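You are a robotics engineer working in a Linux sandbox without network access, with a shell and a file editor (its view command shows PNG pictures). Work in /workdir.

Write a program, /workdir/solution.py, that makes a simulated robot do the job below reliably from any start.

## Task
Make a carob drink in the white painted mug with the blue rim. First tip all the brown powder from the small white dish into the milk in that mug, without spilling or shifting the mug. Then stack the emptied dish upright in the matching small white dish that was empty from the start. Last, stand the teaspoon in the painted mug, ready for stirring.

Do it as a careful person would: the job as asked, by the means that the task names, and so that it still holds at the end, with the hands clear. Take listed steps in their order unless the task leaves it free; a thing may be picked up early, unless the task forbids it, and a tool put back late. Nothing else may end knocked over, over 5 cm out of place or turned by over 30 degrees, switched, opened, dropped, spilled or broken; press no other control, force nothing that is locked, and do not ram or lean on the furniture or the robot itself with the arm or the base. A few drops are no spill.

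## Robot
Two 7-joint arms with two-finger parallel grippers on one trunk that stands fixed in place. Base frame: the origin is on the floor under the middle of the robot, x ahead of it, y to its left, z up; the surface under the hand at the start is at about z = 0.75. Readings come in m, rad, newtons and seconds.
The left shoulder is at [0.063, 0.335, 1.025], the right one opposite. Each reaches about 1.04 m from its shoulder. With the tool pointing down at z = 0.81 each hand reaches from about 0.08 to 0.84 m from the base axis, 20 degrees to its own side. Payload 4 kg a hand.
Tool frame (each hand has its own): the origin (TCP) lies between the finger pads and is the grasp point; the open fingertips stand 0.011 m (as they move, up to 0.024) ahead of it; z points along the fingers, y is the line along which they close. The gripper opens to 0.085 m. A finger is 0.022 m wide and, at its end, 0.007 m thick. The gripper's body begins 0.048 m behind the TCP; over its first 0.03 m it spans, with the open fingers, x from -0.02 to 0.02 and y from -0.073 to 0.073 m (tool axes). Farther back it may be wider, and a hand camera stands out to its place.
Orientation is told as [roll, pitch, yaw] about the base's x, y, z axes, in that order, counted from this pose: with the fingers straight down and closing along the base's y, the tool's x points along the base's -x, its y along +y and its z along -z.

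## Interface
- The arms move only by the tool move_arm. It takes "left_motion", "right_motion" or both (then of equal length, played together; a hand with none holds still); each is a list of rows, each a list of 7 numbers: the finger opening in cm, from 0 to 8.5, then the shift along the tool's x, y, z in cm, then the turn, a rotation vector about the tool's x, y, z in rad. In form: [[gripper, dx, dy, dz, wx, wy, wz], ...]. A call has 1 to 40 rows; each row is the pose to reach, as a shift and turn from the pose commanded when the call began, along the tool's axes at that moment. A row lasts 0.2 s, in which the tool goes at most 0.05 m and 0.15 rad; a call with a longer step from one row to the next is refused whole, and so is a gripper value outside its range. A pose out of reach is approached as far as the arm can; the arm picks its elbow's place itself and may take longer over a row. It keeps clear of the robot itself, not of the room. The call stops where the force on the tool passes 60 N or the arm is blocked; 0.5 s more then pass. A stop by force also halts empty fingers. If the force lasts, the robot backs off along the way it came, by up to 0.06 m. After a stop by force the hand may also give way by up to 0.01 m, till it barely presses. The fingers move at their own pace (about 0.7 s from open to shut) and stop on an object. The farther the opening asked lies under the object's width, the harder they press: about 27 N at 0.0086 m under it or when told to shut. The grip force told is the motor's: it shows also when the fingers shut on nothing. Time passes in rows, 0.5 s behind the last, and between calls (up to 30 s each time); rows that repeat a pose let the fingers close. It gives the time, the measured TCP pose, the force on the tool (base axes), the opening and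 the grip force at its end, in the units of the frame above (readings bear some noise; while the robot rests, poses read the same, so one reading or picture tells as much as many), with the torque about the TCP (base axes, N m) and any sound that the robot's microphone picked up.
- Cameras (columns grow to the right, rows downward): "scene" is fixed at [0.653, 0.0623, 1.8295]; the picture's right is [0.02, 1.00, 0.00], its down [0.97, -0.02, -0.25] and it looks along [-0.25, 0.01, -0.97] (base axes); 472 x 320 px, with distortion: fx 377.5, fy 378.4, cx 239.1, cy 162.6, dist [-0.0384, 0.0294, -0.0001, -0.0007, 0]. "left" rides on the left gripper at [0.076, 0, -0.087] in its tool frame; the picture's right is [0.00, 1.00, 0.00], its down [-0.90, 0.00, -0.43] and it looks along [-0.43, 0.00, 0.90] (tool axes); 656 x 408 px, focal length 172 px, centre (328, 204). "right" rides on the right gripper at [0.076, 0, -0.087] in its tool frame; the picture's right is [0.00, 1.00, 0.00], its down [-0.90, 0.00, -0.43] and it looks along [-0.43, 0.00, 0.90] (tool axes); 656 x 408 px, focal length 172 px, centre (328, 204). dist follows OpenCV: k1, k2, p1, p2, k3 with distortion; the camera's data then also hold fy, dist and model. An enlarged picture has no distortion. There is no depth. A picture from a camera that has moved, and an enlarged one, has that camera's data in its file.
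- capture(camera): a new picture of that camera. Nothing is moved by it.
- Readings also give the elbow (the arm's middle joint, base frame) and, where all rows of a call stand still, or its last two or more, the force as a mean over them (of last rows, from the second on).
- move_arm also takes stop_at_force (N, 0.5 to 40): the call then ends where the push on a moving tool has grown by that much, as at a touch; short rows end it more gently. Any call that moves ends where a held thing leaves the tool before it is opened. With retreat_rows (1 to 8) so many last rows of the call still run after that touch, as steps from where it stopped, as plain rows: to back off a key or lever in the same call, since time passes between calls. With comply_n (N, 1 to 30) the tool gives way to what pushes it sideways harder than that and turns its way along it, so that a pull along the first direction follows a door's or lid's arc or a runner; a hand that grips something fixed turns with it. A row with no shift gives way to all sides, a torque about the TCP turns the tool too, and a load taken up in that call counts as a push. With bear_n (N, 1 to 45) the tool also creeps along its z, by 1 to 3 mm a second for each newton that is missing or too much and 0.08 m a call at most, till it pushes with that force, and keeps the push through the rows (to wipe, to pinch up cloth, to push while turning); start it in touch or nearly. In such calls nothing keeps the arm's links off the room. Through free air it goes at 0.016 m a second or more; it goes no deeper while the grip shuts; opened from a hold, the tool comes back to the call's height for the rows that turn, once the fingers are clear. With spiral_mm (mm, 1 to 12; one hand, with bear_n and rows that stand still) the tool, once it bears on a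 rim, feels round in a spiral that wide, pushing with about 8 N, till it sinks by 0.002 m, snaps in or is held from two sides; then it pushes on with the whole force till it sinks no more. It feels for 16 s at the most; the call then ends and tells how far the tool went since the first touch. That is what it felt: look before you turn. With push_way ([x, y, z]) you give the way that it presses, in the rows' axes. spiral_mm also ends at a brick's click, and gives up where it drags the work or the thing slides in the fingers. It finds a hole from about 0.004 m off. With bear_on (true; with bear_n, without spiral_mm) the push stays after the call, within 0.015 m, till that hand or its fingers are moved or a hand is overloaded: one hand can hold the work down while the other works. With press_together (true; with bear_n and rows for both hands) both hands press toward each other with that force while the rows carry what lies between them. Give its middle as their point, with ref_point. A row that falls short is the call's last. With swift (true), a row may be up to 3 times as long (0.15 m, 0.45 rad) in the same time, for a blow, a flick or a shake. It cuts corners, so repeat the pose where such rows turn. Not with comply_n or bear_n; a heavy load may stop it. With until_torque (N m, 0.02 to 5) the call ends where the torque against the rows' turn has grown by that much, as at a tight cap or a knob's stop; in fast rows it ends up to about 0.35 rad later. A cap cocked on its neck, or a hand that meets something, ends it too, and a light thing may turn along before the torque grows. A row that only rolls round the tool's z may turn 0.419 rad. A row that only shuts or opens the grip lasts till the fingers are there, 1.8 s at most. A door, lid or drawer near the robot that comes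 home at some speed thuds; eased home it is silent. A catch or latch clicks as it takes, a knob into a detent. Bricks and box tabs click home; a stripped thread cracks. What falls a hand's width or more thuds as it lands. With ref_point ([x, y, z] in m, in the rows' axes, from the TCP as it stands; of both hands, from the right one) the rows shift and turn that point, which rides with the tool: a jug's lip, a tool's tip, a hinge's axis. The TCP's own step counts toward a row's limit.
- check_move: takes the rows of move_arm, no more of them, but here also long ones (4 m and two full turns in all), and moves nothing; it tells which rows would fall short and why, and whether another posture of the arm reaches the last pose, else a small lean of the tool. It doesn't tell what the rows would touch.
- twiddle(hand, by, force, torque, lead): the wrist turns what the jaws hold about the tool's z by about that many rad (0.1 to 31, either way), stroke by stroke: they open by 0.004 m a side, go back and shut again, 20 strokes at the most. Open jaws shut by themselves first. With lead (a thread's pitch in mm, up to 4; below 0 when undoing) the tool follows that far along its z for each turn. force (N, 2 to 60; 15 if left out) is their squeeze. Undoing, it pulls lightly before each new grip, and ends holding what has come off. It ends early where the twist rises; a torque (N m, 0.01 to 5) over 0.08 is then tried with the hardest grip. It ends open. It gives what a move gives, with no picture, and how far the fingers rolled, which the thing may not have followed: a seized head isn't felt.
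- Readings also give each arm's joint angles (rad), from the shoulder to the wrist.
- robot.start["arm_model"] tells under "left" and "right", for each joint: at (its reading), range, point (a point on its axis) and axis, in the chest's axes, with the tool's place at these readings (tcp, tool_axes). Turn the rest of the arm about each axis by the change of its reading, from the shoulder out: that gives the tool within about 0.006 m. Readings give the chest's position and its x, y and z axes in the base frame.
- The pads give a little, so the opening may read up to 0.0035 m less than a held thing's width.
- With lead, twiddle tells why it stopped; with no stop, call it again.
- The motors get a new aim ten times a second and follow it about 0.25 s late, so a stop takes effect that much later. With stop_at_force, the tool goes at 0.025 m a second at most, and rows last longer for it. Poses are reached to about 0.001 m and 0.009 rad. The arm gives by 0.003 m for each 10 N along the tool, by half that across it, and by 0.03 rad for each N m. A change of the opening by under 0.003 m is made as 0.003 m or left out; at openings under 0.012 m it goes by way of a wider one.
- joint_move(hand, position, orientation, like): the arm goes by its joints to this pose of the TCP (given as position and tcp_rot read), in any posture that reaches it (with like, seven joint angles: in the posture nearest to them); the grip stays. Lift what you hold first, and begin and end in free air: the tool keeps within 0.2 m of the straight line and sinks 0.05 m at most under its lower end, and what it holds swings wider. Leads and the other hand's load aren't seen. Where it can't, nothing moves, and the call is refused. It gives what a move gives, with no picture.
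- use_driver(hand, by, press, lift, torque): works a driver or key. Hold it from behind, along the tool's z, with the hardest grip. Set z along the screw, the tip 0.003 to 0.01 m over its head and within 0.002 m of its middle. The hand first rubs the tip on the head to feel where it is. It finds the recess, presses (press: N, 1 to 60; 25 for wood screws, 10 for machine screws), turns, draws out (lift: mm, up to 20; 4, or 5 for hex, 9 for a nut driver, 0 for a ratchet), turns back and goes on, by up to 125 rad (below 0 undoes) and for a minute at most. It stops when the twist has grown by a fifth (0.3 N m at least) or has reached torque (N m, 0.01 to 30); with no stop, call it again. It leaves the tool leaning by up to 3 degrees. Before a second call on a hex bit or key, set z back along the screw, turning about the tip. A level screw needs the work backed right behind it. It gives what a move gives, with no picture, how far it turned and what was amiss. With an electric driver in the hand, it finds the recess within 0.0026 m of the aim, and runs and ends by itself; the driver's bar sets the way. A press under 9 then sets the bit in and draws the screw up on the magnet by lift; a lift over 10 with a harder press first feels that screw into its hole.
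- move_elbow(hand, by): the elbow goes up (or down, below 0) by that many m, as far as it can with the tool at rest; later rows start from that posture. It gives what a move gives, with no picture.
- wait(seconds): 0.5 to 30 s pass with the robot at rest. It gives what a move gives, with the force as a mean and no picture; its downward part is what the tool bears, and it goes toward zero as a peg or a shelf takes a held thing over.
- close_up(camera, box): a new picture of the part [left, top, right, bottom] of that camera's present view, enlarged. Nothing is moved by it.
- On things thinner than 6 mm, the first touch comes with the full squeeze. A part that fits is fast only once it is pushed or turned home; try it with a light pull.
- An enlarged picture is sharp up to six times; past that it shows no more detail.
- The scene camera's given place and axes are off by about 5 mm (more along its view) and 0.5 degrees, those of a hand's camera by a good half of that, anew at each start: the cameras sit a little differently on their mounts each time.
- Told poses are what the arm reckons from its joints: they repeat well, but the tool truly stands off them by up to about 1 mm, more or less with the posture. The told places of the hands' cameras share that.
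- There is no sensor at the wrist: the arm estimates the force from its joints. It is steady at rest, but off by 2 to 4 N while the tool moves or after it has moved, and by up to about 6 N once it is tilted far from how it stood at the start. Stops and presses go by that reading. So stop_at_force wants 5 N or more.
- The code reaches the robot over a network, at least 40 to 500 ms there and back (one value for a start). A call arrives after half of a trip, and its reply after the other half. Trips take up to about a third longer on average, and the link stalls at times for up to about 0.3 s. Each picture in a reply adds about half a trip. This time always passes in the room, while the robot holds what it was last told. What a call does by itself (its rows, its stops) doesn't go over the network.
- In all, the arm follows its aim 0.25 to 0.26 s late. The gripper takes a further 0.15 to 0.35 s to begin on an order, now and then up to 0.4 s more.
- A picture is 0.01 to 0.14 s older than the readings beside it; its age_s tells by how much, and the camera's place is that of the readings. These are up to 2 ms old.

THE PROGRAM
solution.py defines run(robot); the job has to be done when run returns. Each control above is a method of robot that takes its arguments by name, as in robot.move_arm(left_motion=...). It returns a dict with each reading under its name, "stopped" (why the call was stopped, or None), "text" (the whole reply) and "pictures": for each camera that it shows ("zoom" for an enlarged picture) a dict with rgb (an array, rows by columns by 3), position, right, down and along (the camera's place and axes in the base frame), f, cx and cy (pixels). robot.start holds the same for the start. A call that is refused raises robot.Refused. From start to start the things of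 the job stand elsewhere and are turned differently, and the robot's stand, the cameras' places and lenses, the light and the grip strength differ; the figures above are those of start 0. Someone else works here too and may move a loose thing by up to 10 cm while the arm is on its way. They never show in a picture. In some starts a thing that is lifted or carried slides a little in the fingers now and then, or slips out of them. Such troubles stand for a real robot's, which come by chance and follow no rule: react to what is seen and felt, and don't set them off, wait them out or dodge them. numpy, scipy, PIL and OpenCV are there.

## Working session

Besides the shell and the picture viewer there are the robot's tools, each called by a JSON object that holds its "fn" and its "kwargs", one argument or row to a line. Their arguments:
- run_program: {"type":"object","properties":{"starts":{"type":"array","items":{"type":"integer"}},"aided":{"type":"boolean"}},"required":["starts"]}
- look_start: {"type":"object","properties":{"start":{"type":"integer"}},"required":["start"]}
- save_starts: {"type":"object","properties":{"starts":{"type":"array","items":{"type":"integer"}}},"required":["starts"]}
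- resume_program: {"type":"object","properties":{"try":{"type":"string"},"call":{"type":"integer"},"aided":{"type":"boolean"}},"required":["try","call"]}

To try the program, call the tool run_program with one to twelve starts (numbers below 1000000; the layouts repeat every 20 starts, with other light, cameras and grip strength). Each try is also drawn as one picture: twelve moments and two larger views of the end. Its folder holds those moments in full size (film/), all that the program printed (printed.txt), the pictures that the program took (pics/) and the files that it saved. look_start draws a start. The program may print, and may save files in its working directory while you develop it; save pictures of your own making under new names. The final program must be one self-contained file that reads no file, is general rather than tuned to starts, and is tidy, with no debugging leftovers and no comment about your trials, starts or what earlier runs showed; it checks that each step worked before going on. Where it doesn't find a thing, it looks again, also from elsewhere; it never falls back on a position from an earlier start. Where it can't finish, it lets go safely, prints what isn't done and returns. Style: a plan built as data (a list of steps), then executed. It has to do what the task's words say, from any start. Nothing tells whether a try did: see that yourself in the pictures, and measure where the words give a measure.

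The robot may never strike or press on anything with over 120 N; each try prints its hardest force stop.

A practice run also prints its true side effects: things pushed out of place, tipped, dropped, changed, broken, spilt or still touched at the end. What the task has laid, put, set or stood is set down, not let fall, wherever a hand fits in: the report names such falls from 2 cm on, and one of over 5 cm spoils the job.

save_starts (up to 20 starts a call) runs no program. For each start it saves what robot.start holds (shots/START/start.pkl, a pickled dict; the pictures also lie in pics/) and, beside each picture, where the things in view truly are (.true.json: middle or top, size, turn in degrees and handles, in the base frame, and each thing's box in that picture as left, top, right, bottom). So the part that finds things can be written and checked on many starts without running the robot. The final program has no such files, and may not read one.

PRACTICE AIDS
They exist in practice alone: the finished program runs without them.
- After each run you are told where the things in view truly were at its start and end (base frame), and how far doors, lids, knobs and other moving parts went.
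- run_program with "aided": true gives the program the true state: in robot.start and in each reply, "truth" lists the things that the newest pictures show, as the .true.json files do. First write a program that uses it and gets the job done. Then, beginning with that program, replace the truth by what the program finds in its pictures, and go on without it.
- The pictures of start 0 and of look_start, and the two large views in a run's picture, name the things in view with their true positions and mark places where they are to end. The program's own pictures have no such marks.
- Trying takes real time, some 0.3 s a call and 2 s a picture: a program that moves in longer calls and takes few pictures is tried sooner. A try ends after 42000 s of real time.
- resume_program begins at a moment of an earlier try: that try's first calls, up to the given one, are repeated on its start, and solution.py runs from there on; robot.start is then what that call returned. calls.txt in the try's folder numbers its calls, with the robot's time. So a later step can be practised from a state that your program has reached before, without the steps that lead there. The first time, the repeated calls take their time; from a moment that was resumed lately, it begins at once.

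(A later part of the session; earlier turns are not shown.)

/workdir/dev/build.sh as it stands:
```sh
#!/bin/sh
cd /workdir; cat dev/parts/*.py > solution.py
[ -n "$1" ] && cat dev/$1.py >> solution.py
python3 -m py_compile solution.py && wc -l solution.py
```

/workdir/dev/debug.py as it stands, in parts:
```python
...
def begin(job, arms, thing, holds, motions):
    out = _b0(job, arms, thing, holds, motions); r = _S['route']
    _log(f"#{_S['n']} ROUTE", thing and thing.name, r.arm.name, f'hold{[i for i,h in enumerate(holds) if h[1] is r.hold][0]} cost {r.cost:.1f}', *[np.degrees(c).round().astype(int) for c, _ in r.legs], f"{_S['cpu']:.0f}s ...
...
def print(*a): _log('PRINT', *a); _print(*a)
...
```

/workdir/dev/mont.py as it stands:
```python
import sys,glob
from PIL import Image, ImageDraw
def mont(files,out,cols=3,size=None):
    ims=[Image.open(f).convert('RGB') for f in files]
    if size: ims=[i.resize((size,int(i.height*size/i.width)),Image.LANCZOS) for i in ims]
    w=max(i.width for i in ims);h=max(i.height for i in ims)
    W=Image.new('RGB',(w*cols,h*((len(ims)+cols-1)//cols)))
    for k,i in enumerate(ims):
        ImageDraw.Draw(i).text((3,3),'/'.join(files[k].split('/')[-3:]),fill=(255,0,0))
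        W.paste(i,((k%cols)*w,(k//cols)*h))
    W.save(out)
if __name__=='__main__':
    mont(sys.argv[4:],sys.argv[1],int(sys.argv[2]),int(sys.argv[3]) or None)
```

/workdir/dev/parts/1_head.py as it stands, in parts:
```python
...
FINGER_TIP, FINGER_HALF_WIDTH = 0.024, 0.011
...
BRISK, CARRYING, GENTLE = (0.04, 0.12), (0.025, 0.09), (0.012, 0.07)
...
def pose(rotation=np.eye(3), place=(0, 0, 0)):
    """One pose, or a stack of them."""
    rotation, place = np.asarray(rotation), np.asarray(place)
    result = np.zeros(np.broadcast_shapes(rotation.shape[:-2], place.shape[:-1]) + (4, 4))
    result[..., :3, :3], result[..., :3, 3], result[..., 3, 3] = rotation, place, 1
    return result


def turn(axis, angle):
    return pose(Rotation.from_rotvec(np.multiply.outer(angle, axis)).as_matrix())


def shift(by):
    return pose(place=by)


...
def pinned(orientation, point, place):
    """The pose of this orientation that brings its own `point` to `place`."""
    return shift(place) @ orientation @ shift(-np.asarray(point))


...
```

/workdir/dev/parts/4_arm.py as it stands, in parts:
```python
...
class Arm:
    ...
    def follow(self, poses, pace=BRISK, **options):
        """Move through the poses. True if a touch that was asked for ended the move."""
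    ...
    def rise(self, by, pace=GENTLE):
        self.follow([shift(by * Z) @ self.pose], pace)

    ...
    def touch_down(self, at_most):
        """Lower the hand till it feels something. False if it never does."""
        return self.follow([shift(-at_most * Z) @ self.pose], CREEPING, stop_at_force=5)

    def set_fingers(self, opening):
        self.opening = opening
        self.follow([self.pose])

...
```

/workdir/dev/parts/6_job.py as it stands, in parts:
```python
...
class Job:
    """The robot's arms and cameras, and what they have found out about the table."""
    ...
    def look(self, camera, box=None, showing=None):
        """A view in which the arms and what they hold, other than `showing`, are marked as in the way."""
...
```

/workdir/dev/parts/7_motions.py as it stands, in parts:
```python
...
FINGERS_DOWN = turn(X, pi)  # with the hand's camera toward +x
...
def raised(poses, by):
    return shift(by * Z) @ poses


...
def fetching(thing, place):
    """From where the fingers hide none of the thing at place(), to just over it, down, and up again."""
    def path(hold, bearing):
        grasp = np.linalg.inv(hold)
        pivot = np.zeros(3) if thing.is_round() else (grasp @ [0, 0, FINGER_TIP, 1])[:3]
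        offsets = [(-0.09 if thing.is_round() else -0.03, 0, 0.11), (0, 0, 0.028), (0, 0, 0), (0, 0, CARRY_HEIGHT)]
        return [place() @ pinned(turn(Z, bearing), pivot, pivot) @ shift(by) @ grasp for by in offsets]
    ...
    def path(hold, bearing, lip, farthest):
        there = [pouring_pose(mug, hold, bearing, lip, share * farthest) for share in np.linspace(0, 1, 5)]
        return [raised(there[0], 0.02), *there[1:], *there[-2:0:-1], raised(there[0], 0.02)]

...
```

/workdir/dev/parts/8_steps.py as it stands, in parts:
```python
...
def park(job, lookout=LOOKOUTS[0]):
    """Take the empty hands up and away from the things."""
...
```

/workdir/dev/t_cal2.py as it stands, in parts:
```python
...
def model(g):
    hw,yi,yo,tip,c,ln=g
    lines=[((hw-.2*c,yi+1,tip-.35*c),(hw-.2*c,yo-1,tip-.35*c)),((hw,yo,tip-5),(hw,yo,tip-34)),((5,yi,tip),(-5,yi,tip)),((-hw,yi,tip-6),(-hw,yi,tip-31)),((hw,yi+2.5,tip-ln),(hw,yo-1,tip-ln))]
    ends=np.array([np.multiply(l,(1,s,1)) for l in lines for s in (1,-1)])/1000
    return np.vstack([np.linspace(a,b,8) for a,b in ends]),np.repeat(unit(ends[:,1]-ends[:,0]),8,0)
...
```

View /workdir/runs/014_start17/looks.png

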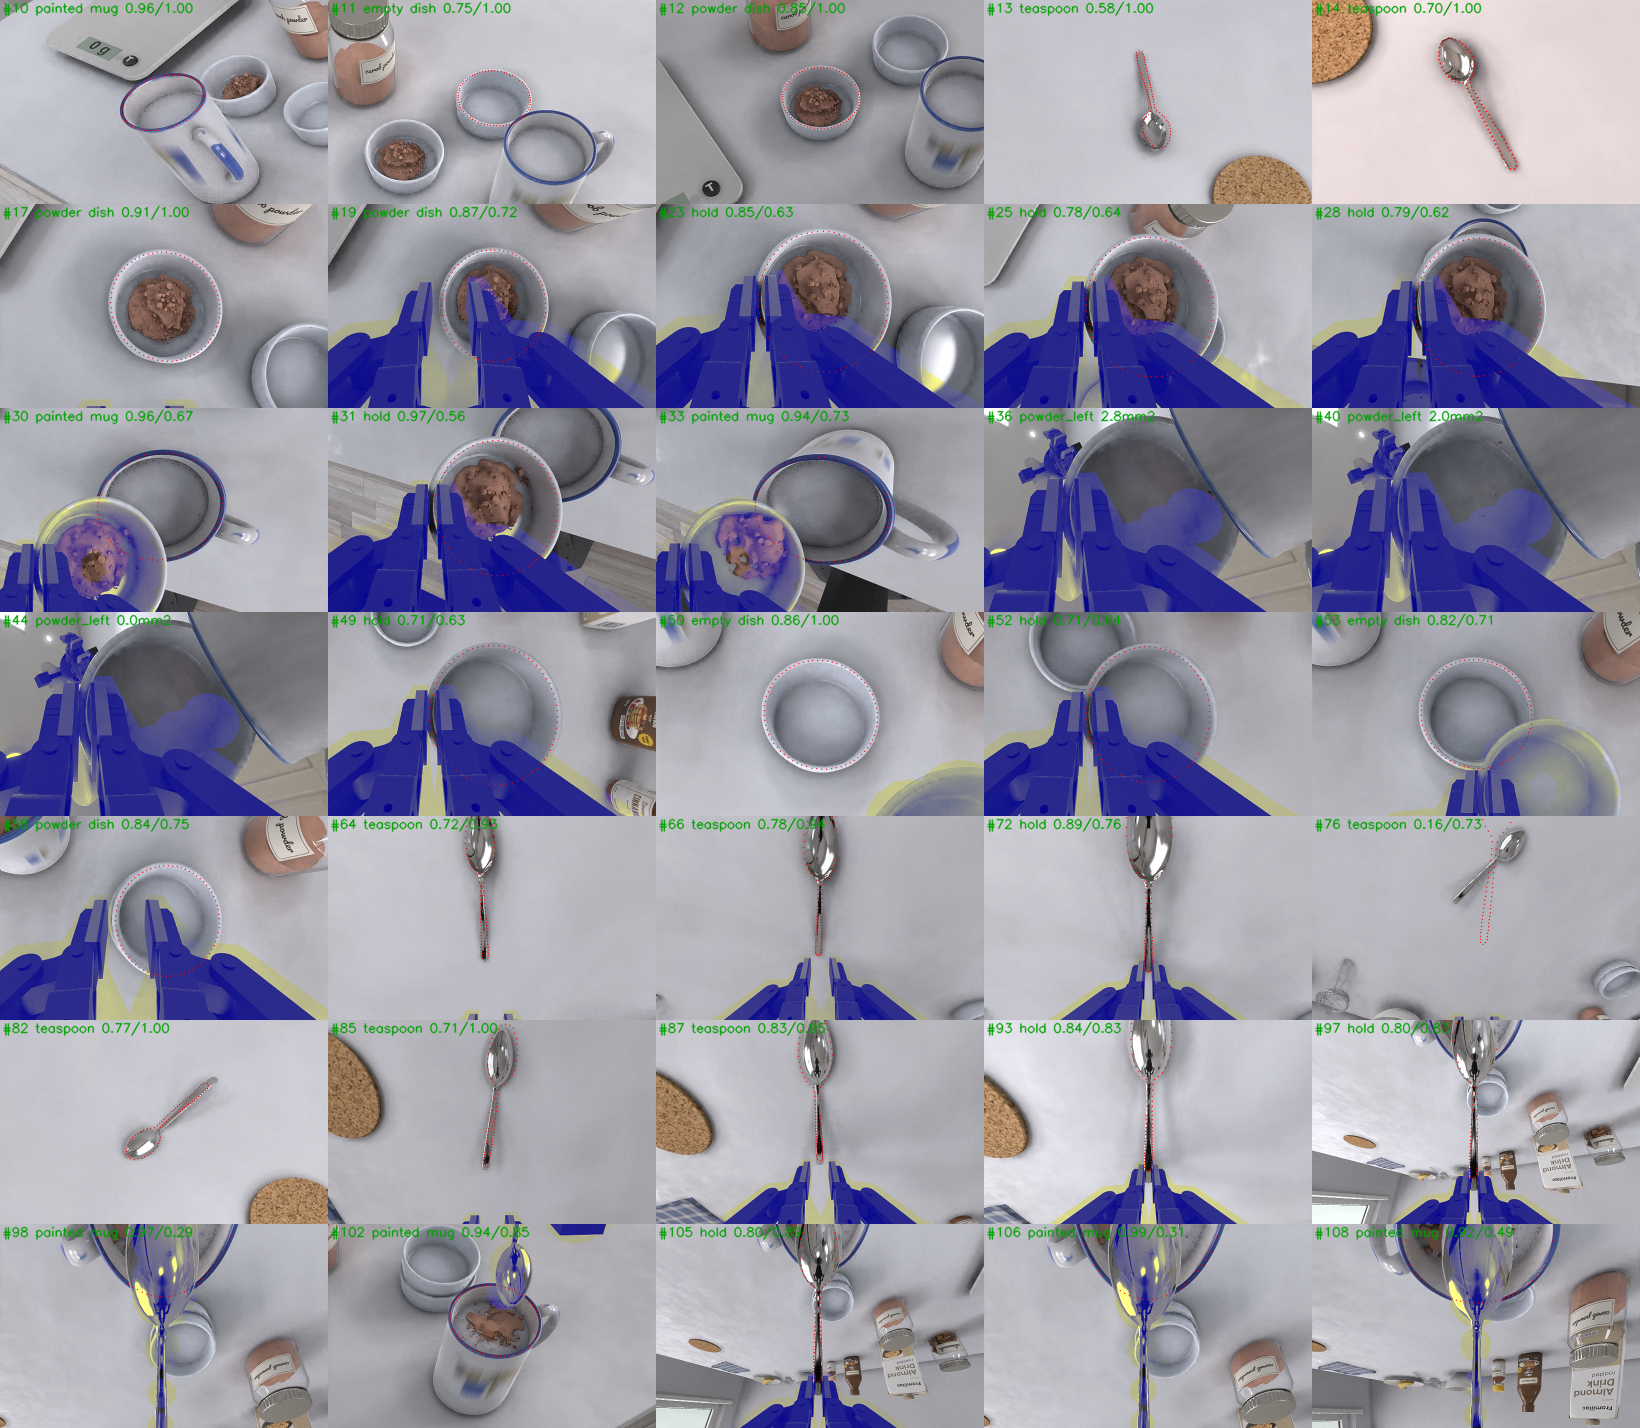

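```bash
cd /workdir; cat > dev/lg.sh <<'E'
#!/bin/sh
# lg.sh RUN [from-pattern]
awk "/${2:-.}/{f=1} f" /workdir/runs/$1/log.txt | sed -E 's/stopped in row//; s/the force on the tool changed by as much as was asked; the commanded pose now ?l?/TOUCH/; s/; the commanded pose is now the measured one//; s/  +/ /g; s/painted //; s/ hand\)/)/' | cut -c1-170
E
chmod +x dev/lg.sh; dev/lg.sh 014_start17 '#68 ' | grep -v 'clear the hands' | cut -c1-140; echo; dev/lg.sh 014_start18 | grep -E 'ROUTE|EXTRA|PRINT|CHECK'; echo; dev/lg.sh 014_start15 'ROUTE teaspoon' | head -12;  for s in 3 5 8 13; do dev/lg.sh 014_start$s 'ROUTE teaspoon' | grep -E 'ROUTE teas|EXTRA'| cut -c1-120; done; dev/lg.sh 014_start10 | grep CHECK | head -2; python3 dev/mont.py pics/m.png 4 400 $(ls runs/014_start17/film/* | tail -2) $(ls runs/014_start18/film/* | sed -n '4,9p')
```

```text
 115.6 #68 EXTRA 9 (right): TOUCH [0.7679, -0.2436, 0.7758] F [0.4, -0.3, 4.1] w 0.0221
 118.5 #72 hold 0.89/0.76 w=0.0089 d=[0.9 0.3 1.5] r=[ 0.5 -1.2 0.4] err [-0.5 -1. -0.3] tilt 1.3/1
 120.5 #73 EXTRA heard: thud 5 (right): the held thing left the tool; the commanded pose is now the measure [0.7671, -0.2433, 0.9105] F [-2.
 120.5 PRINT pick up the teaspoon: the teaspoon slipped out of the fingers
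 120.5 PRINT pick up the teaspoon: no clear way is within reach
 122.2 #75 ROUTE teaspoon right hold1 cost 12.7 [0] [300 75] 0s q [ 0.03 0.9 -0.12 0.6 -0.06 1.35 -2.62]
 122.2 #76 see teaspoon by right: NO 0.16/0.73 d=13.5 err [ -5.6 -5.1 132.8] tilt 1.3/176
 122.2 PRINT pick up the teaspoon: the teaspoon is no longer where it was
 129.3 #78 ROUTE None right hold0 cost 1.1 [0] 0s q [-0.91 -0.11 0.12 2.13 -0.89 1.26 1.91]
 129.3 #82 see teaspoon by right: ok 0.77/1.00 d=1.8 err [-5.9 -0.2 -1. ] tilt 0.0/176
 138.6 #84 ROUTE teaspoon right hold2 cost 7.0 [0] [150 75] 1s q [ 0.07 1.24 -0.12 0.25 0.14 1.56 2.88]
 138.6 #85 see teaspoon by right: ok 0.71/1.00 d=8.1 err [ 2.1 0.6 -1. ] tilt 0.0/176
 140.2 #87 see teaspoon by right: ok 0.83/0.95 d=3.9 err [ 3.8 -2.8 -1. ] tilt 0.0/176
 144.0 #89 EXTRA 9 (right): TOUCH [0.7751, -0.2817, 0.7758] F [-2.5, 1.0, 4.3] w 0.0221
 146.8 #93 hold 0.84/0.83 w=0.0092 d=[ 4.8 0.7 10.8] r=[ 0.1 -4.4 1.2] err [ 0.2 -0.6 -11.4] tilt 4.5/176
 153.1 #96 ROUTE teaspoon right hold0 cost 1.0 [150 75] 0s q [1.01 1.07 0.23 0.52 0.52 1.46 1.69]
 153.1 #97 hold 0.80/0.83 w=0.0092 d=[ 0.5 -0.2 0.1] r=[-0.6 -0.2 0.2] err [ 6.3 -3. -9.3] tilt 40.2/141
 153.1 #98 see mug by right: NO 0.97/0.29 d=3.6 err [ 2.9 -2. 0. ] tilt 0.0/0
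 153.1 PRINT stand the teaspoon in the mug: the mug is no longer where it was
 153.1 #102 see mug by left: ok 0.94/0.85 d=1.0 err [-0.2 -1.2 0. ] tilt 0.0/0
 156.9 #104 ROUTE teaspoon right hold0 cost 0.5 [150 75] 0s q [1.01 1.08 0.22 0.51 0.52 1.48 1.7 ]
 156.9 #105 hold 0.80/0.89 w=0.0092 d=[-0.5 -0.9 8.1] r=[ 0.1 -5.6 -0.7] err [ 9.8 -7. -15.5] tilt 45.7/141
 156.9 #106 see mug by right: ok 0.99/0.31 d=3.8 err [ 3.3 -2.5 0. ] tilt 0.0/0
 160.2 #108 see mug by right: ok 0.92/0.49 d=1.9 err [ 5.1 -3.1 0. ] tilt 0.0/0

 7.3 #4 ROUTE None left hold0 cost 0.5 [0] 0s q [-2.52 0.46 -1.93 2.1 -0.42 0.88 1.37]
 13.4 #6 ROUTE None right hold0 cost 0.4 [0] 0s q [-0.82 -0.11 0.2 2.13 -0.88 1.25 1.89]
 42.0 #17 ROUTE powder dish left hold3 cost 316.3 [270] [105 80 120] [285] 12s q [-0.64 0.93 -0.99 1.77 -0.08 0.54 1.69]
 60.4 #28 ROUTE powder dish left hold0 cost 313.1 [105 80 120] [285] 1s q [ 0.64 0.89 -0.1 1.23 -2.12 -1.06 1.54]
 97.5 #45 ROUTE powder dish left hold0 cost 292.3 [285] 0s q [-0.27 1.05 0.04 0.84 -0.88 1.26 1.97]
 106.3 #52 EXTRA 8 (left): TOUCHi [0.7681, 0.2003, 0.8228] F [2.6, 0.5, 4.1] w 0.0036
 115.7 #58 ROUTE None left hold0 cost 42.3 [3] 0s q [-0.67 -0.18 0.3 2.01 -0.82 1.32 1.71]
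 115.7 CHECK right hand would fall short: row 3, 4, 5, 6, 7, 8 (row 3: joint 3, 7 at its end (1 is at the shoulder); short by 0.004 m and 0.157 rad; another posture of th
 115.7 CHECK right hand would fall short: row 3, 4, 5, 6, 7, 8 (row 3: joint 3, 7 at its end (1 is at the shoulder); short by 0.004 m and 0.157 rad; another posture of th
 115.7 CHECK right hand would fall short: row 3, 4, 5, 6, 7, 8 (row 3: joint 3, 7 at its end (1 is at the shoulder); short by 0.004 m and 0.157 rad; another posture of th
 124.7 #63 ROUTE teaspoon right hold2 cost 9.3 [0] [180 75] 1s q [ 0.21 0.9 -0.23 1.01 0.2 1.16 3.01]
 131.9 #68 EXTRA 9 (right): TOUCH [0.6565, -0.1426, 0.7753] F [-0.5, 0.4, 2.1] w 0.0216
 142.8 #75 ROUTE teaspoon right hold0 cost 3.8 [165 75] 0s q [0.86 1.24 0.05 0.25 0.72 1.3 1.96]
 142.8 PRINT stand the teaspoon in the mug: the mug is no longer where it was
 150.0 #83 ROUTE teaspoon right hold0 cost 3.2 [180 75] 0s q [ 0.82 1.08 -0.01 0.59 0.72 1. 2.06]
 152.9 #86 EXTRA 4 (right): the held thing left the tool [0.7242, 0.1654, 0.9865] F [0.6, -0.2, 2.7] w 0.0
 152.9 PRINT stand the teaspoon in the mug: the teaspoon slipped out of the fingers
 159.0 #88 ROUTE None right hold0 cost 1.0 [0] 0s q [ 0.65 -0.61 1.08 2.15 -0.22 0.8 1.11]
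 170.9 #96 ROUTE teaspoon left hold1 cost 58.6 [0] [240 75] 1s q [-0.18 0.75 0.09 1.32 0.01 1.38 0.23]
 175.5 PRINT stand the teaspoon in the mug: the left hand stopped 0.013 m and 0.02 rad short
 177.3 PRINT stand the teaspoon in the mug: the left hand stopped 0.013 m and 0.01 rad short
 178.4 CHECK left hand would fall short: row 9 (row 9: joint 6 at its end (1 is at the shoulder); short by 0.069 m and 3.334 rad; another posture of the arm reaches the l
 178.4 CHECK left hand would fall short: row 9 (row 9: joint 6 at its end (1 is at the shoulder); short by 0.069 m and 3.334 rad; another posture of the arm reaches the l
 178.4 CHECK left hand would fall short: row 9 (row 9: joint 6 at its end (1 is at the shoulder); short by 0.069 m and 3.334 rad; another posture of the arm reaches the l
 178.4 CHECK left hand would fall short: row 9 (row 9: joint 6 at its end (1 is at the shoulder); short by 0.113 m and 4.346 rad; another posture of the arm reaches the l
 178.4 CHECK left hand would fall short: row 9 (row 9: joint 6 at its end (1 is at the shoulder); short by 0.069 m and 3.334 rad; another posture of the arm reaches the l
 178.4 CHECK left hand would fall short: row 9 (row 9: joint 6 at its end (1 is at the shoulder); short by 0.068 m and 3.351 rad; another posture of the arm reaches the l
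 178.4 CHECK left hand would fall short: row 9 (row 9: joint 6 at its end (1 is at the shoulder); short by 0.069 m and 3.334 rad; another posture of the arm reaches the l
 178.4 CHECK left hand would fall short: row 9 (row 9: joint 6 at its end (1 is at the shoulder); short by 0.069 m and 3.334 rad; another posture of the arm reaches the l
 178.4 CHECK left hand would fall short: row 9 (row 9: joint 6 at its end (1 is at the shoulder); short by 0.068 m and 3.351 rad; another posture of the arm reaches the l
 178.4 CHECK left hand would fall short: row 9 (row 9: joint 6 at its end (1 is at the shoulder); short by 0.068 m and 3.351 rad; another posture of the arm reaches the l
 178.4 CHECK left hand would fall short: row 9 (row 9: joint 6 at its end (1 is at the shoulder); short by 0.113 m and 4.381 rad; another posture of the arm reaches the l
 178.4 CHECK left hand would fall short: row 9 (row 9: joint 6 at its end (1 is at the shoulder); short by 0.068 m and 3.351 rad; another posture of the arm reaches the l
 178.4 CHECK left hand would fall short: row 9 (row 9: joint 6 at its end (1 is at the shoulder); short by 0.113 m and 4.346 rad; another posture of the arm reaches the l
 178.4 CHECK left hand would fall short: row 9 (row 9: joint 6 at its end (1 is at the shoulder); short by 0.068 m and 3.351 rad; another posture of the arm reaches the l
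 178.4 CHECK left hand would fall short: row 9 (row 9: joint 6 at its end (1 is at the shoulder); short by 0.068 m and 3.351 rad; another posture of the arm reaches the l
 178.4 CHECK left hand would fall short: row 9, 12, 13 (row 9: joint 6 at its end (1 is at the shoulder); short by 0.114 m and 4.328 rad; another posture of the arm reach
 178.4 CHECK left hand would fall short: row 9 (row 9: joint 6 at its end (1 is at the shoulder); short by 0.113 m and 4.363 rad; another posture of the arm reaches the l
 178.4 CHECK left hand would fall short: row 9, 12, 13 (row 9: joint 6 at its end (1 is at the shoulder); short by 0.114 m and 4.311 rad; another posture of the arm reach
 178.4 CHECK left hand would fall short: row 9, 12, 13 (row 9: joint 6 at its end (1 is at the shoulder); short by 0.114 m and 4.328 rad; another posture of the arm reach
 178.4 CHECK left hand would fall short: row 9 (row 9: joint 6 at its end (1 is at the shoulder); short by 0.069 m and 3.334 rad; another posture of the arm reaches the l
 178.4 CHECK left hand would fall short: row 9 (row 9: joint 6 at its end (1 is at the shoulder); short by 0.113 m and 4.381 rad; another posture of the arm reaches the l
 178.4 CHECK left hand would fall short: row 9 (row 9: joint 6 at its end (1 is at the shoulder); short by 0.069 m and 3.334 rad; another posture of the arm reaches the l
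 178.4 CHECK left hand would fall short: row 9 (row 9: joint 6 at its end (1 is at the shoulder); short by 0.114 m and 4.328 rad; another posture of the arm reaches the l
 178.4 CHECK left hand would fall short: row 9 (row 9: joint 6 at its end (1 is at the shoulder); short by 0.069 m and 3.334 rad; another posture of the arm reaches the l
 178.4 PRINT stand the teaspoon in the mug: no clear way is within reach
 178.4 PRINT Not done: stand the teaspoon in the mug; clear the hands from the mug

 95.0 #56 ROUTE teaspoon right hold3 cost 2.7 [0] [270 75] 1s q [ 0.45 0.72 0.31 1.36 -0.3 1. 0.58]
 95.0 #57 see teaspoon by right: ok 0.78/1.00 d=0.6 err [-0.9 -0.1 0. ] tilt 0.0/0
 97.4 #59 see teaspoon by right: ok 0.82/1.00 d=1.0 err [-0. -0.4 0. ] tilt 0.0/0
 101.3 #61 EXTRA 10 (right): TOUCH [0.6434, -0.1427, 0.7751] F [0.0, 0.0, 1.8] w 0.0224
 104.4 #65 hold 0.80/0.89 w=0.0092 d=[-1.2 -0.6 0.9] r=[-0.1 -0.4 1. ] err [-0.9 0.5 -0.9] tilt 0.6/0
 108.1 #68 EXTRA heard: thud 7 (right): the held thing left the tool; the commanded pose is now the measure [0.6127, -0.0996, 0.9245] F [0.4, 0.3, -0.2] w 0.0
 108.1 PRINT stand the teaspoon in the mug: the teaspoon slipped out of the fingers
 111.3 #70 ROUTE None right hold0 cost 1.1 [0] 0s q [ 0.11 -0.25 0.95 2.15 -0.72 1.07 1.71]
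 111.3 #74 see teaspoon by left: NO 0.59/1.00 d=3.0 err [-3.3 8.6 -1. ] tilt 0.0/176
 111.3 #75 see teaspoon by scene: ok 0.68/1.00 d=6.5 err [-12.7 9.4 -1. ] tilt 0.0/176
 111.3 PRINT stand the teaspoon in the mug: no clear way is within reach
 111.3 PRINT stand the teaspoon in the mug: no clear way is within reach
 114.2 #56 ROUTE teaspoon right hold3 cost 6.7 [0] [285 75] 1s q [-0.12 0.62 -0.25 1.57 0.15 0.87 0.12]
 120.7 #61 EXTRA 11 (right): TOUCH [0.618, -0.29, 0.7751] F [1.0, 0.1, 1.4] w 0.0218
 132.9 #68 ROUTE teaspoon right hold0 cost 1.6 [270 75] 0s q [ 0. 0.36 -0.09 1.85 -0.7 1. -1.22]
 144.8 #74 EXTRA 23 (right): TOUCH [0.4583, -0.1899, 0.8776] F [2.7, -1.1, -0.1] w 0.0094
 124.3 #56 ROUTE teaspoon right hold3 cost 2.9 [0] [315 75] 2s q [-0.02 0.48 -0.46 1.89 0.34 0.75 -0.43]
 132.2 #61 EXTRA 9 (right): TOUCH [0.5072, -0.1975, 0.7752] F [-1.7, -0.2, 1.2] w 0.022
 143.7 #68 ROUTE teaspoon right hold0 cost 1.7 [300 75] 0s q [ 0.22 0.52 -0.43 1.63 -0.43 1.03 -1.41]
 157.1 #74 EXTRA 22 (right): TOUCH [0.4143, -0.0191, 0.8776] F [-1.0, -1.9, 0.6] w 0.0092
 109.1 #60 ROUTE teaspoon left hold4 cost 2.9 [0] [210 75] 1s q [ 0.52 0.96 -0.13 0.9 0.08 0.93 0.09]
 115.6 #65 EXTRA 12 (left): TOUCH [0.7117, -0.0959, 0.7765] F [1.2, 0.4, -0.7] w 0.0221
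 126.5 #72 ROUTE teaspoon left hold0 cost 0.8 [210 75] 0s q [ 0.67 0.76 -0.3 1.02 0.56 1.33 1.62]
 137.3 #78 EXTRA 20 (left): TOUCH [0.5017, -0.0873, 0.8859] F [2.4, 1.0, -0.2] w 0.0091
 102.9 #56 ROUTE teaspoon right hold4 cost 2.2 [0] [150 75] 1s q [-0.22 0.88 -0.09 1.07 -0.26 1.34 2.05]
 115.8 #66 ROUTE teaspoon right hold4 cost 2.2 [0] [150 75] 1s q [-0.21 0.89 -0.09 1.06 -0.25 1.35 2.05]
 121.8 #71 EXTRA 10 (right): TOUCH [0.6296, -0.3048, 0.7764] F [-1.5, -0.1, 0.8] w 0.0221
 132.0 #78 ROUTE teaspoon right hold0 cost 0.7 [150 75] 0s q [0.8 0.82 0.01 0.88 0.32 1.34 1.73]
 143.5 #84 EXTRA 23 (right): TOUCH [0.52, 0.1015, 0.8826] F [-0.6, 1.6, 3.5] w 0.0092
```

View /workdir/pics/m.png

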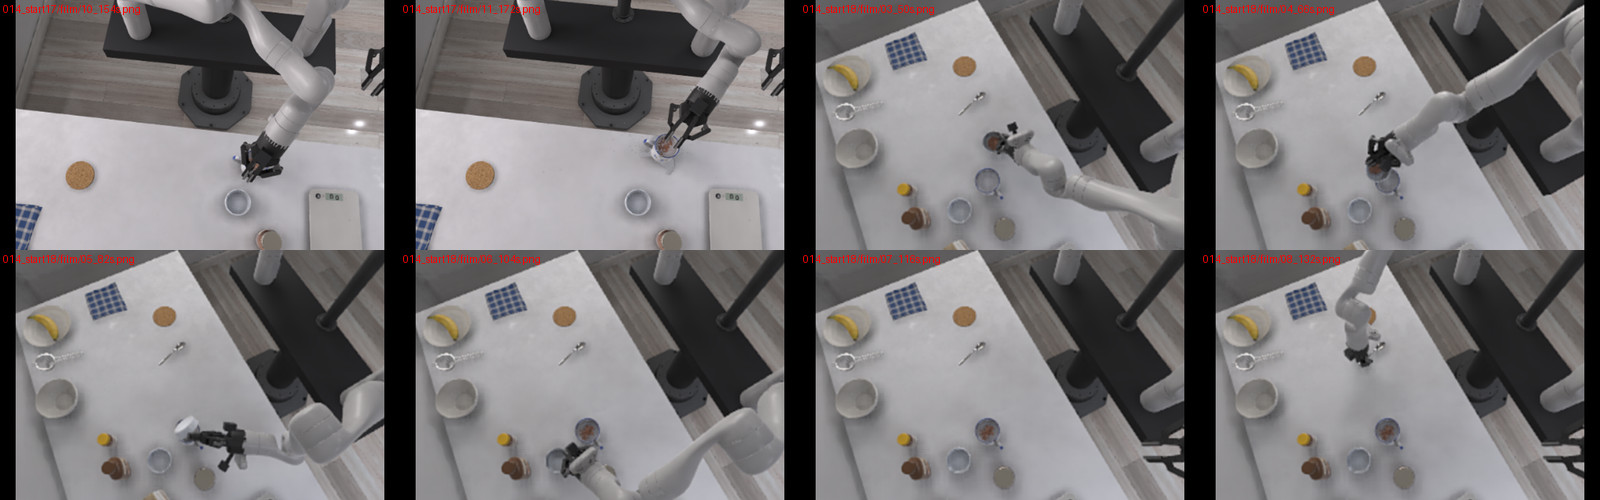

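```bash
cd /workdir
cat > dev/exp_slip.py <<'E'

def run(robot):
    job = Job(robot); park(job)
    def truth():
        r = robot.wait(seconds=0.5); t = [t for t in r['truth'] if t['name'] == 'teaspoon'][0]; return t, r['time_s']
    robot.capture(camera='scene'); t, _ = truth()
    job.spoon.pose = shift([*t['centre'][:2], .75]) @ turn(Z, radians(t['yaw']))
    holds = [(0, np.linalg.inv(pinned(turn(Z, a) @ FINGERS_DOWN, (0, 0, FINGER_TIP), (GX, 0, 0)))) for a in (0, pi)]
    for attempt in range(3):
        m = fetching(job.spoon, lambda: job.spoon.pose)
        arm, hold, ch = begin(job, job.arms[1:], job.spoon, holds, [m])
        for _ in range(2):
            arm.follow([m.path(hold, *ch)[1]]); t, _ = truth(); job.spoon.pose = shift([*t['centre'][:2], .75]) @ turn(Z, radians(t['yaw']))
        arm.follow([m.path(hold, *ch)[1], raised(m.path(hold, *ch)[2], .004)], GENTLE); arm.touch_down(.014); arm.rise(.0003); arm.set_fingers(0)
        out = []; last = None; t0 = None
        moves = [shift(0 * Z), shift(.015 * Z), shift(.03 * Z), shift(.04 * Z), shift(.05 * Z)] + [shift(.05 * Y), shift(-.05 * Y)] * 8
        for M in moves:
            arm.follow([M @ arm.pose], CARRYING); t, now = truth(); t0 = t0 or now
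            p = (np.linalg.inv(arm.pose) @ [*t['centre'], 1])[:3] * 1000
            if last is None or np.linalg.norm(p - last) > 1.5: out.append(f"t{now-t0:.0f} z{arm.pose[2,3]:.3f} {p.round().astype(int)} tilt{t['tilt']} w{arm.width}"); last = p
            if arm.width < .001: break
        print(' | '.join(out))
        if arm.width > .001 or t['tilt'] > 90: break
        job.spoon.pose = shift([*t['centre'][:2], .75]) @ turn(Z, radians(t['yaw']))
GX = -0.005
E
dev/build.sh exp_slip
```

```text
1147 solution.py
```

{"fn": "run_program", "kwargs": {
  "starts": [1,15,17,18],
  "aided": true
}}

```text
start 1: the program ran to its end; ended at 84 s after 58 calls; force stops 0; side effects: teaspoon is still touched; picture: runs/015_start1/film.png
truly, at the start (base frame, m): small dish middle [0.621, 0.168, 0.763], turned 136.0 degrees; painted mug middle [0.578, 0.0, 0.801], turned -28.0 degrees; small dish middle [0.777, 0.199, 0.763], turned 44.0 degrees; teaspoon middle [0.595, -0.201, 0.757], turned 100.0 degrees; lid middle [0.683, 0.325, 0.849], turned -75.0 degrees
truly, at the end (base frame, m): small dish middle [0.621, 0.168, 0.763], turned 136.0 degrees; painted mug middle [0.578, 0.0, 0.801], turned -28.0 degrees; small dish middle [0.777, 0.199, 0.763], turned 44.0 degrees; teaspoon middle [0.594, -0.201, 0.89], turned 100.0 degrees; coaster middle [0.543, -0.335, 0.753], turned -78.0 degrees; kitchen scale tare button middle [0.52, 0.49, 0.769], slid to -0.0 (shut 0.0, open 0.002); napkin middle [0.761, -0.527, 0.752], its own corners [[0.689, -0.441, 0.751], [0.686, -0.453, 0.752], [0.694, -0.45, 0.753], [0.696, -0.45, 0.755]], 27% lying open; lid middle [0.683, 0.325, 0.849], turned -75.0 degrees; kitchen scale middle [0.603, 0.55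, 0.759], turned -87.0 degrees; lid middle [0.928, 0.065, 0.844], turned -80.0 degrees; carob jar middle [0.683, 0.325, 0.801], turned -75.0 degrees; spice jar middle [0.928, 0.065, 0.8], turned -80.0 degrees
truly, parts that move: kitchen scale tare button slides from 0 (shut) to 2 (open) mm: -0 at the start, -0 to -0 on the way, -0 at the end
t0 z0.774 [ 6  0 17] tilt0 w0.0067

start 15: the program ran to its end; ended at 77 s after 66 calls; force stops 0; side effects: none; picture: runs/015_start15/film.png
truly, at the start (base frame, m): small dish middle [0.676, 0.425, 0.763], turned 0.0 degrees; painted mug middle [0.486, -0.01, 0.801], turned 174.0 degrees; small dish middle [0.935, 0.261, 0.763], turned 57.0 degrees; teaspoon middle [0.685, -0.111, 0.757], turned 37.0 degrees
truly, at the end (base frame, m): small dish middle [0.676, 0.425, 0.763], turned 0.0 degrees; painted mug middle [0.486, -0.01, 0.801], turned 174.0 degrees; small dish middle [0.935, 0.261, 0.763], turned 57.0 degrees; teaspoon middle [0.628, -0.123, 0.758], turned 39.0 degrees; coaster middle [0.695, -0.274, 0.753], turned -78.0 degrees; cereal bowl middle [1.055, -0.16, 0.784], turned -90.0 degrees
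t0 z0.774 [ 5 -1 17] tilt1 w0.0068 | t29 z0.909 [ 5  0 18] tilt2 w0.0068 | t31 z0.908 [-27   4 151] tilt13 w0.0
t0 z0.774 [ 5  0 17] tilt12 w0.0068 | t6 z0.859 [-45  -1 101] tilt176 w0.0

start 17: the program ran to its end; ended at 67 s after 58 calls; force stops 0; side effects: teaspoon is still touched; picture: runs/015_start17/film.png
truly, at the start (base frame, m): small dish middle [0.683, 0.243, 0.763], turned 73.0 degrees; painted mug middle [0.564, 0.144, 0.801], turned -98.0 degrees; small dish middle [0.697, 0.119, 0.763], turned -108.0 degrees; teaspoon middle [0.718, -0.276, 0.757], turned -145.0 degrees
truly, at the end (base frame, m): small dish middle [0.683, 0.243, 0.763], turned 73.0 degrees; painted mug middle [0.564, 0.144, 0.801], turned -98.0 degrees; small dish middle [0.697, 0.119, 0.763], turned -108.0 degrees; teaspoon middle [0.717, -0.274, 0.89], turned -144.0 degrees; coaster middle [0.667, -0.435, 0.753], turned -78.0 degrees; napkin middle [0.861, -0.627, 0.752], its own corners [[0.789, -0.541, 0.751], [0.786, -0.553, 0.752], [0.794, -0.55, 0.753], [0.796, -0.55, 0.755]], 27% lying open; spice jar middle [1.052, -0.035, 0.8], turned -80.0 degrees; kitchen scale tare button middle [0.644, 0.39, 0.769], slid to -0.0 (shut 0.0, open 0.002)
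truly, parts that move: kitchen scale tare button slides from 0 (shut) to 2 (open) mm: -0 at the start, -0 to -0 on the way, -0 at the end
t0 z0.775 [-6 -1 18] tilt4 w0.0069 | t10 z0.909 [-5 -2 17] tilt3 w0.0069 | t12 z0.910 [-5  0 18] tilt3 w0.0069

start 18: the program ran to its end; ended at 85 s after 58 calls; force stops 0; side effects: teaspoon is still touched; picture: runs/015_start18/film.png
truly, at the start (base frame, m): small dish middle [0.597, 0.036, 0.763], turned -167.0 degrees; painted mug middle [0.676, 0.181, 0.801], turned 105.0 degrees; small dish middle [0.811, 0.202, 0.763], turned 56.0 degrees; teaspoon middle [0.601, -0.159, 0.757], turned -164.0 degrees; coaster middle [0.557, -0.335, 0.753], turned -78.0 degrees; lid middle [0.697, 0.325, 0.849], turned -75.0 degrees
truly, at the end (base frame, m): small dish middle [0.597, 0.036, 0.763], turned -167.0 degrees; painted mug middle [0.676, 0.181, 0.801], turned 105.0 degrees; small dish middle [0.811, 0.202, 0.763], turned 56.0 degrees; teaspoon middle [0.556, -0.096, 0.891], turned -161.0 degrees; coaster middle [0.557, -0.335, 0.753], turned -78.0 degrees; kitchen scale tare button middle [0.534, 0.49, 0.769], slid to -0.0 (shut 0.0, open 0.002); lid middle [0.697, 0.325, 0.849], turned -75.0 degrees; lid middle [0.942, 0.065, 0.844], turned -80.0 degrees; spice jar middle [0.942, 0.065, 0.8], turned -80.0 degrees; kitchen scale middle [0.617, 0.55, 0.759], turned -87.0 degrees
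truly, parts that move: kitchen scale tare button slides from 0 (shut) to 2 (open) mm: -0 at the start, -0 to -0 on the way, -0 at the end; syrup bottle flip lid turns from 0 (shut) to 150 (open) degrees: -0 at the start, -0 to -0 on the way, -0 at the end
t0 z0.774 [-5  0 18] tilt16 w0.0068 | t23 z0.908 [-5  0 16] tilt16 w0.0068 | t26 z0.909 [-5  0 17] tilt16 w0.0068 | t39 z0.907 [-5 -1 16] tilt16 w0.0068 | t42 z0.908 [-4  0 17] tilt16 w0.0068 | t44 z0.908 [-5  0 17] tilt16 w0.0068
```

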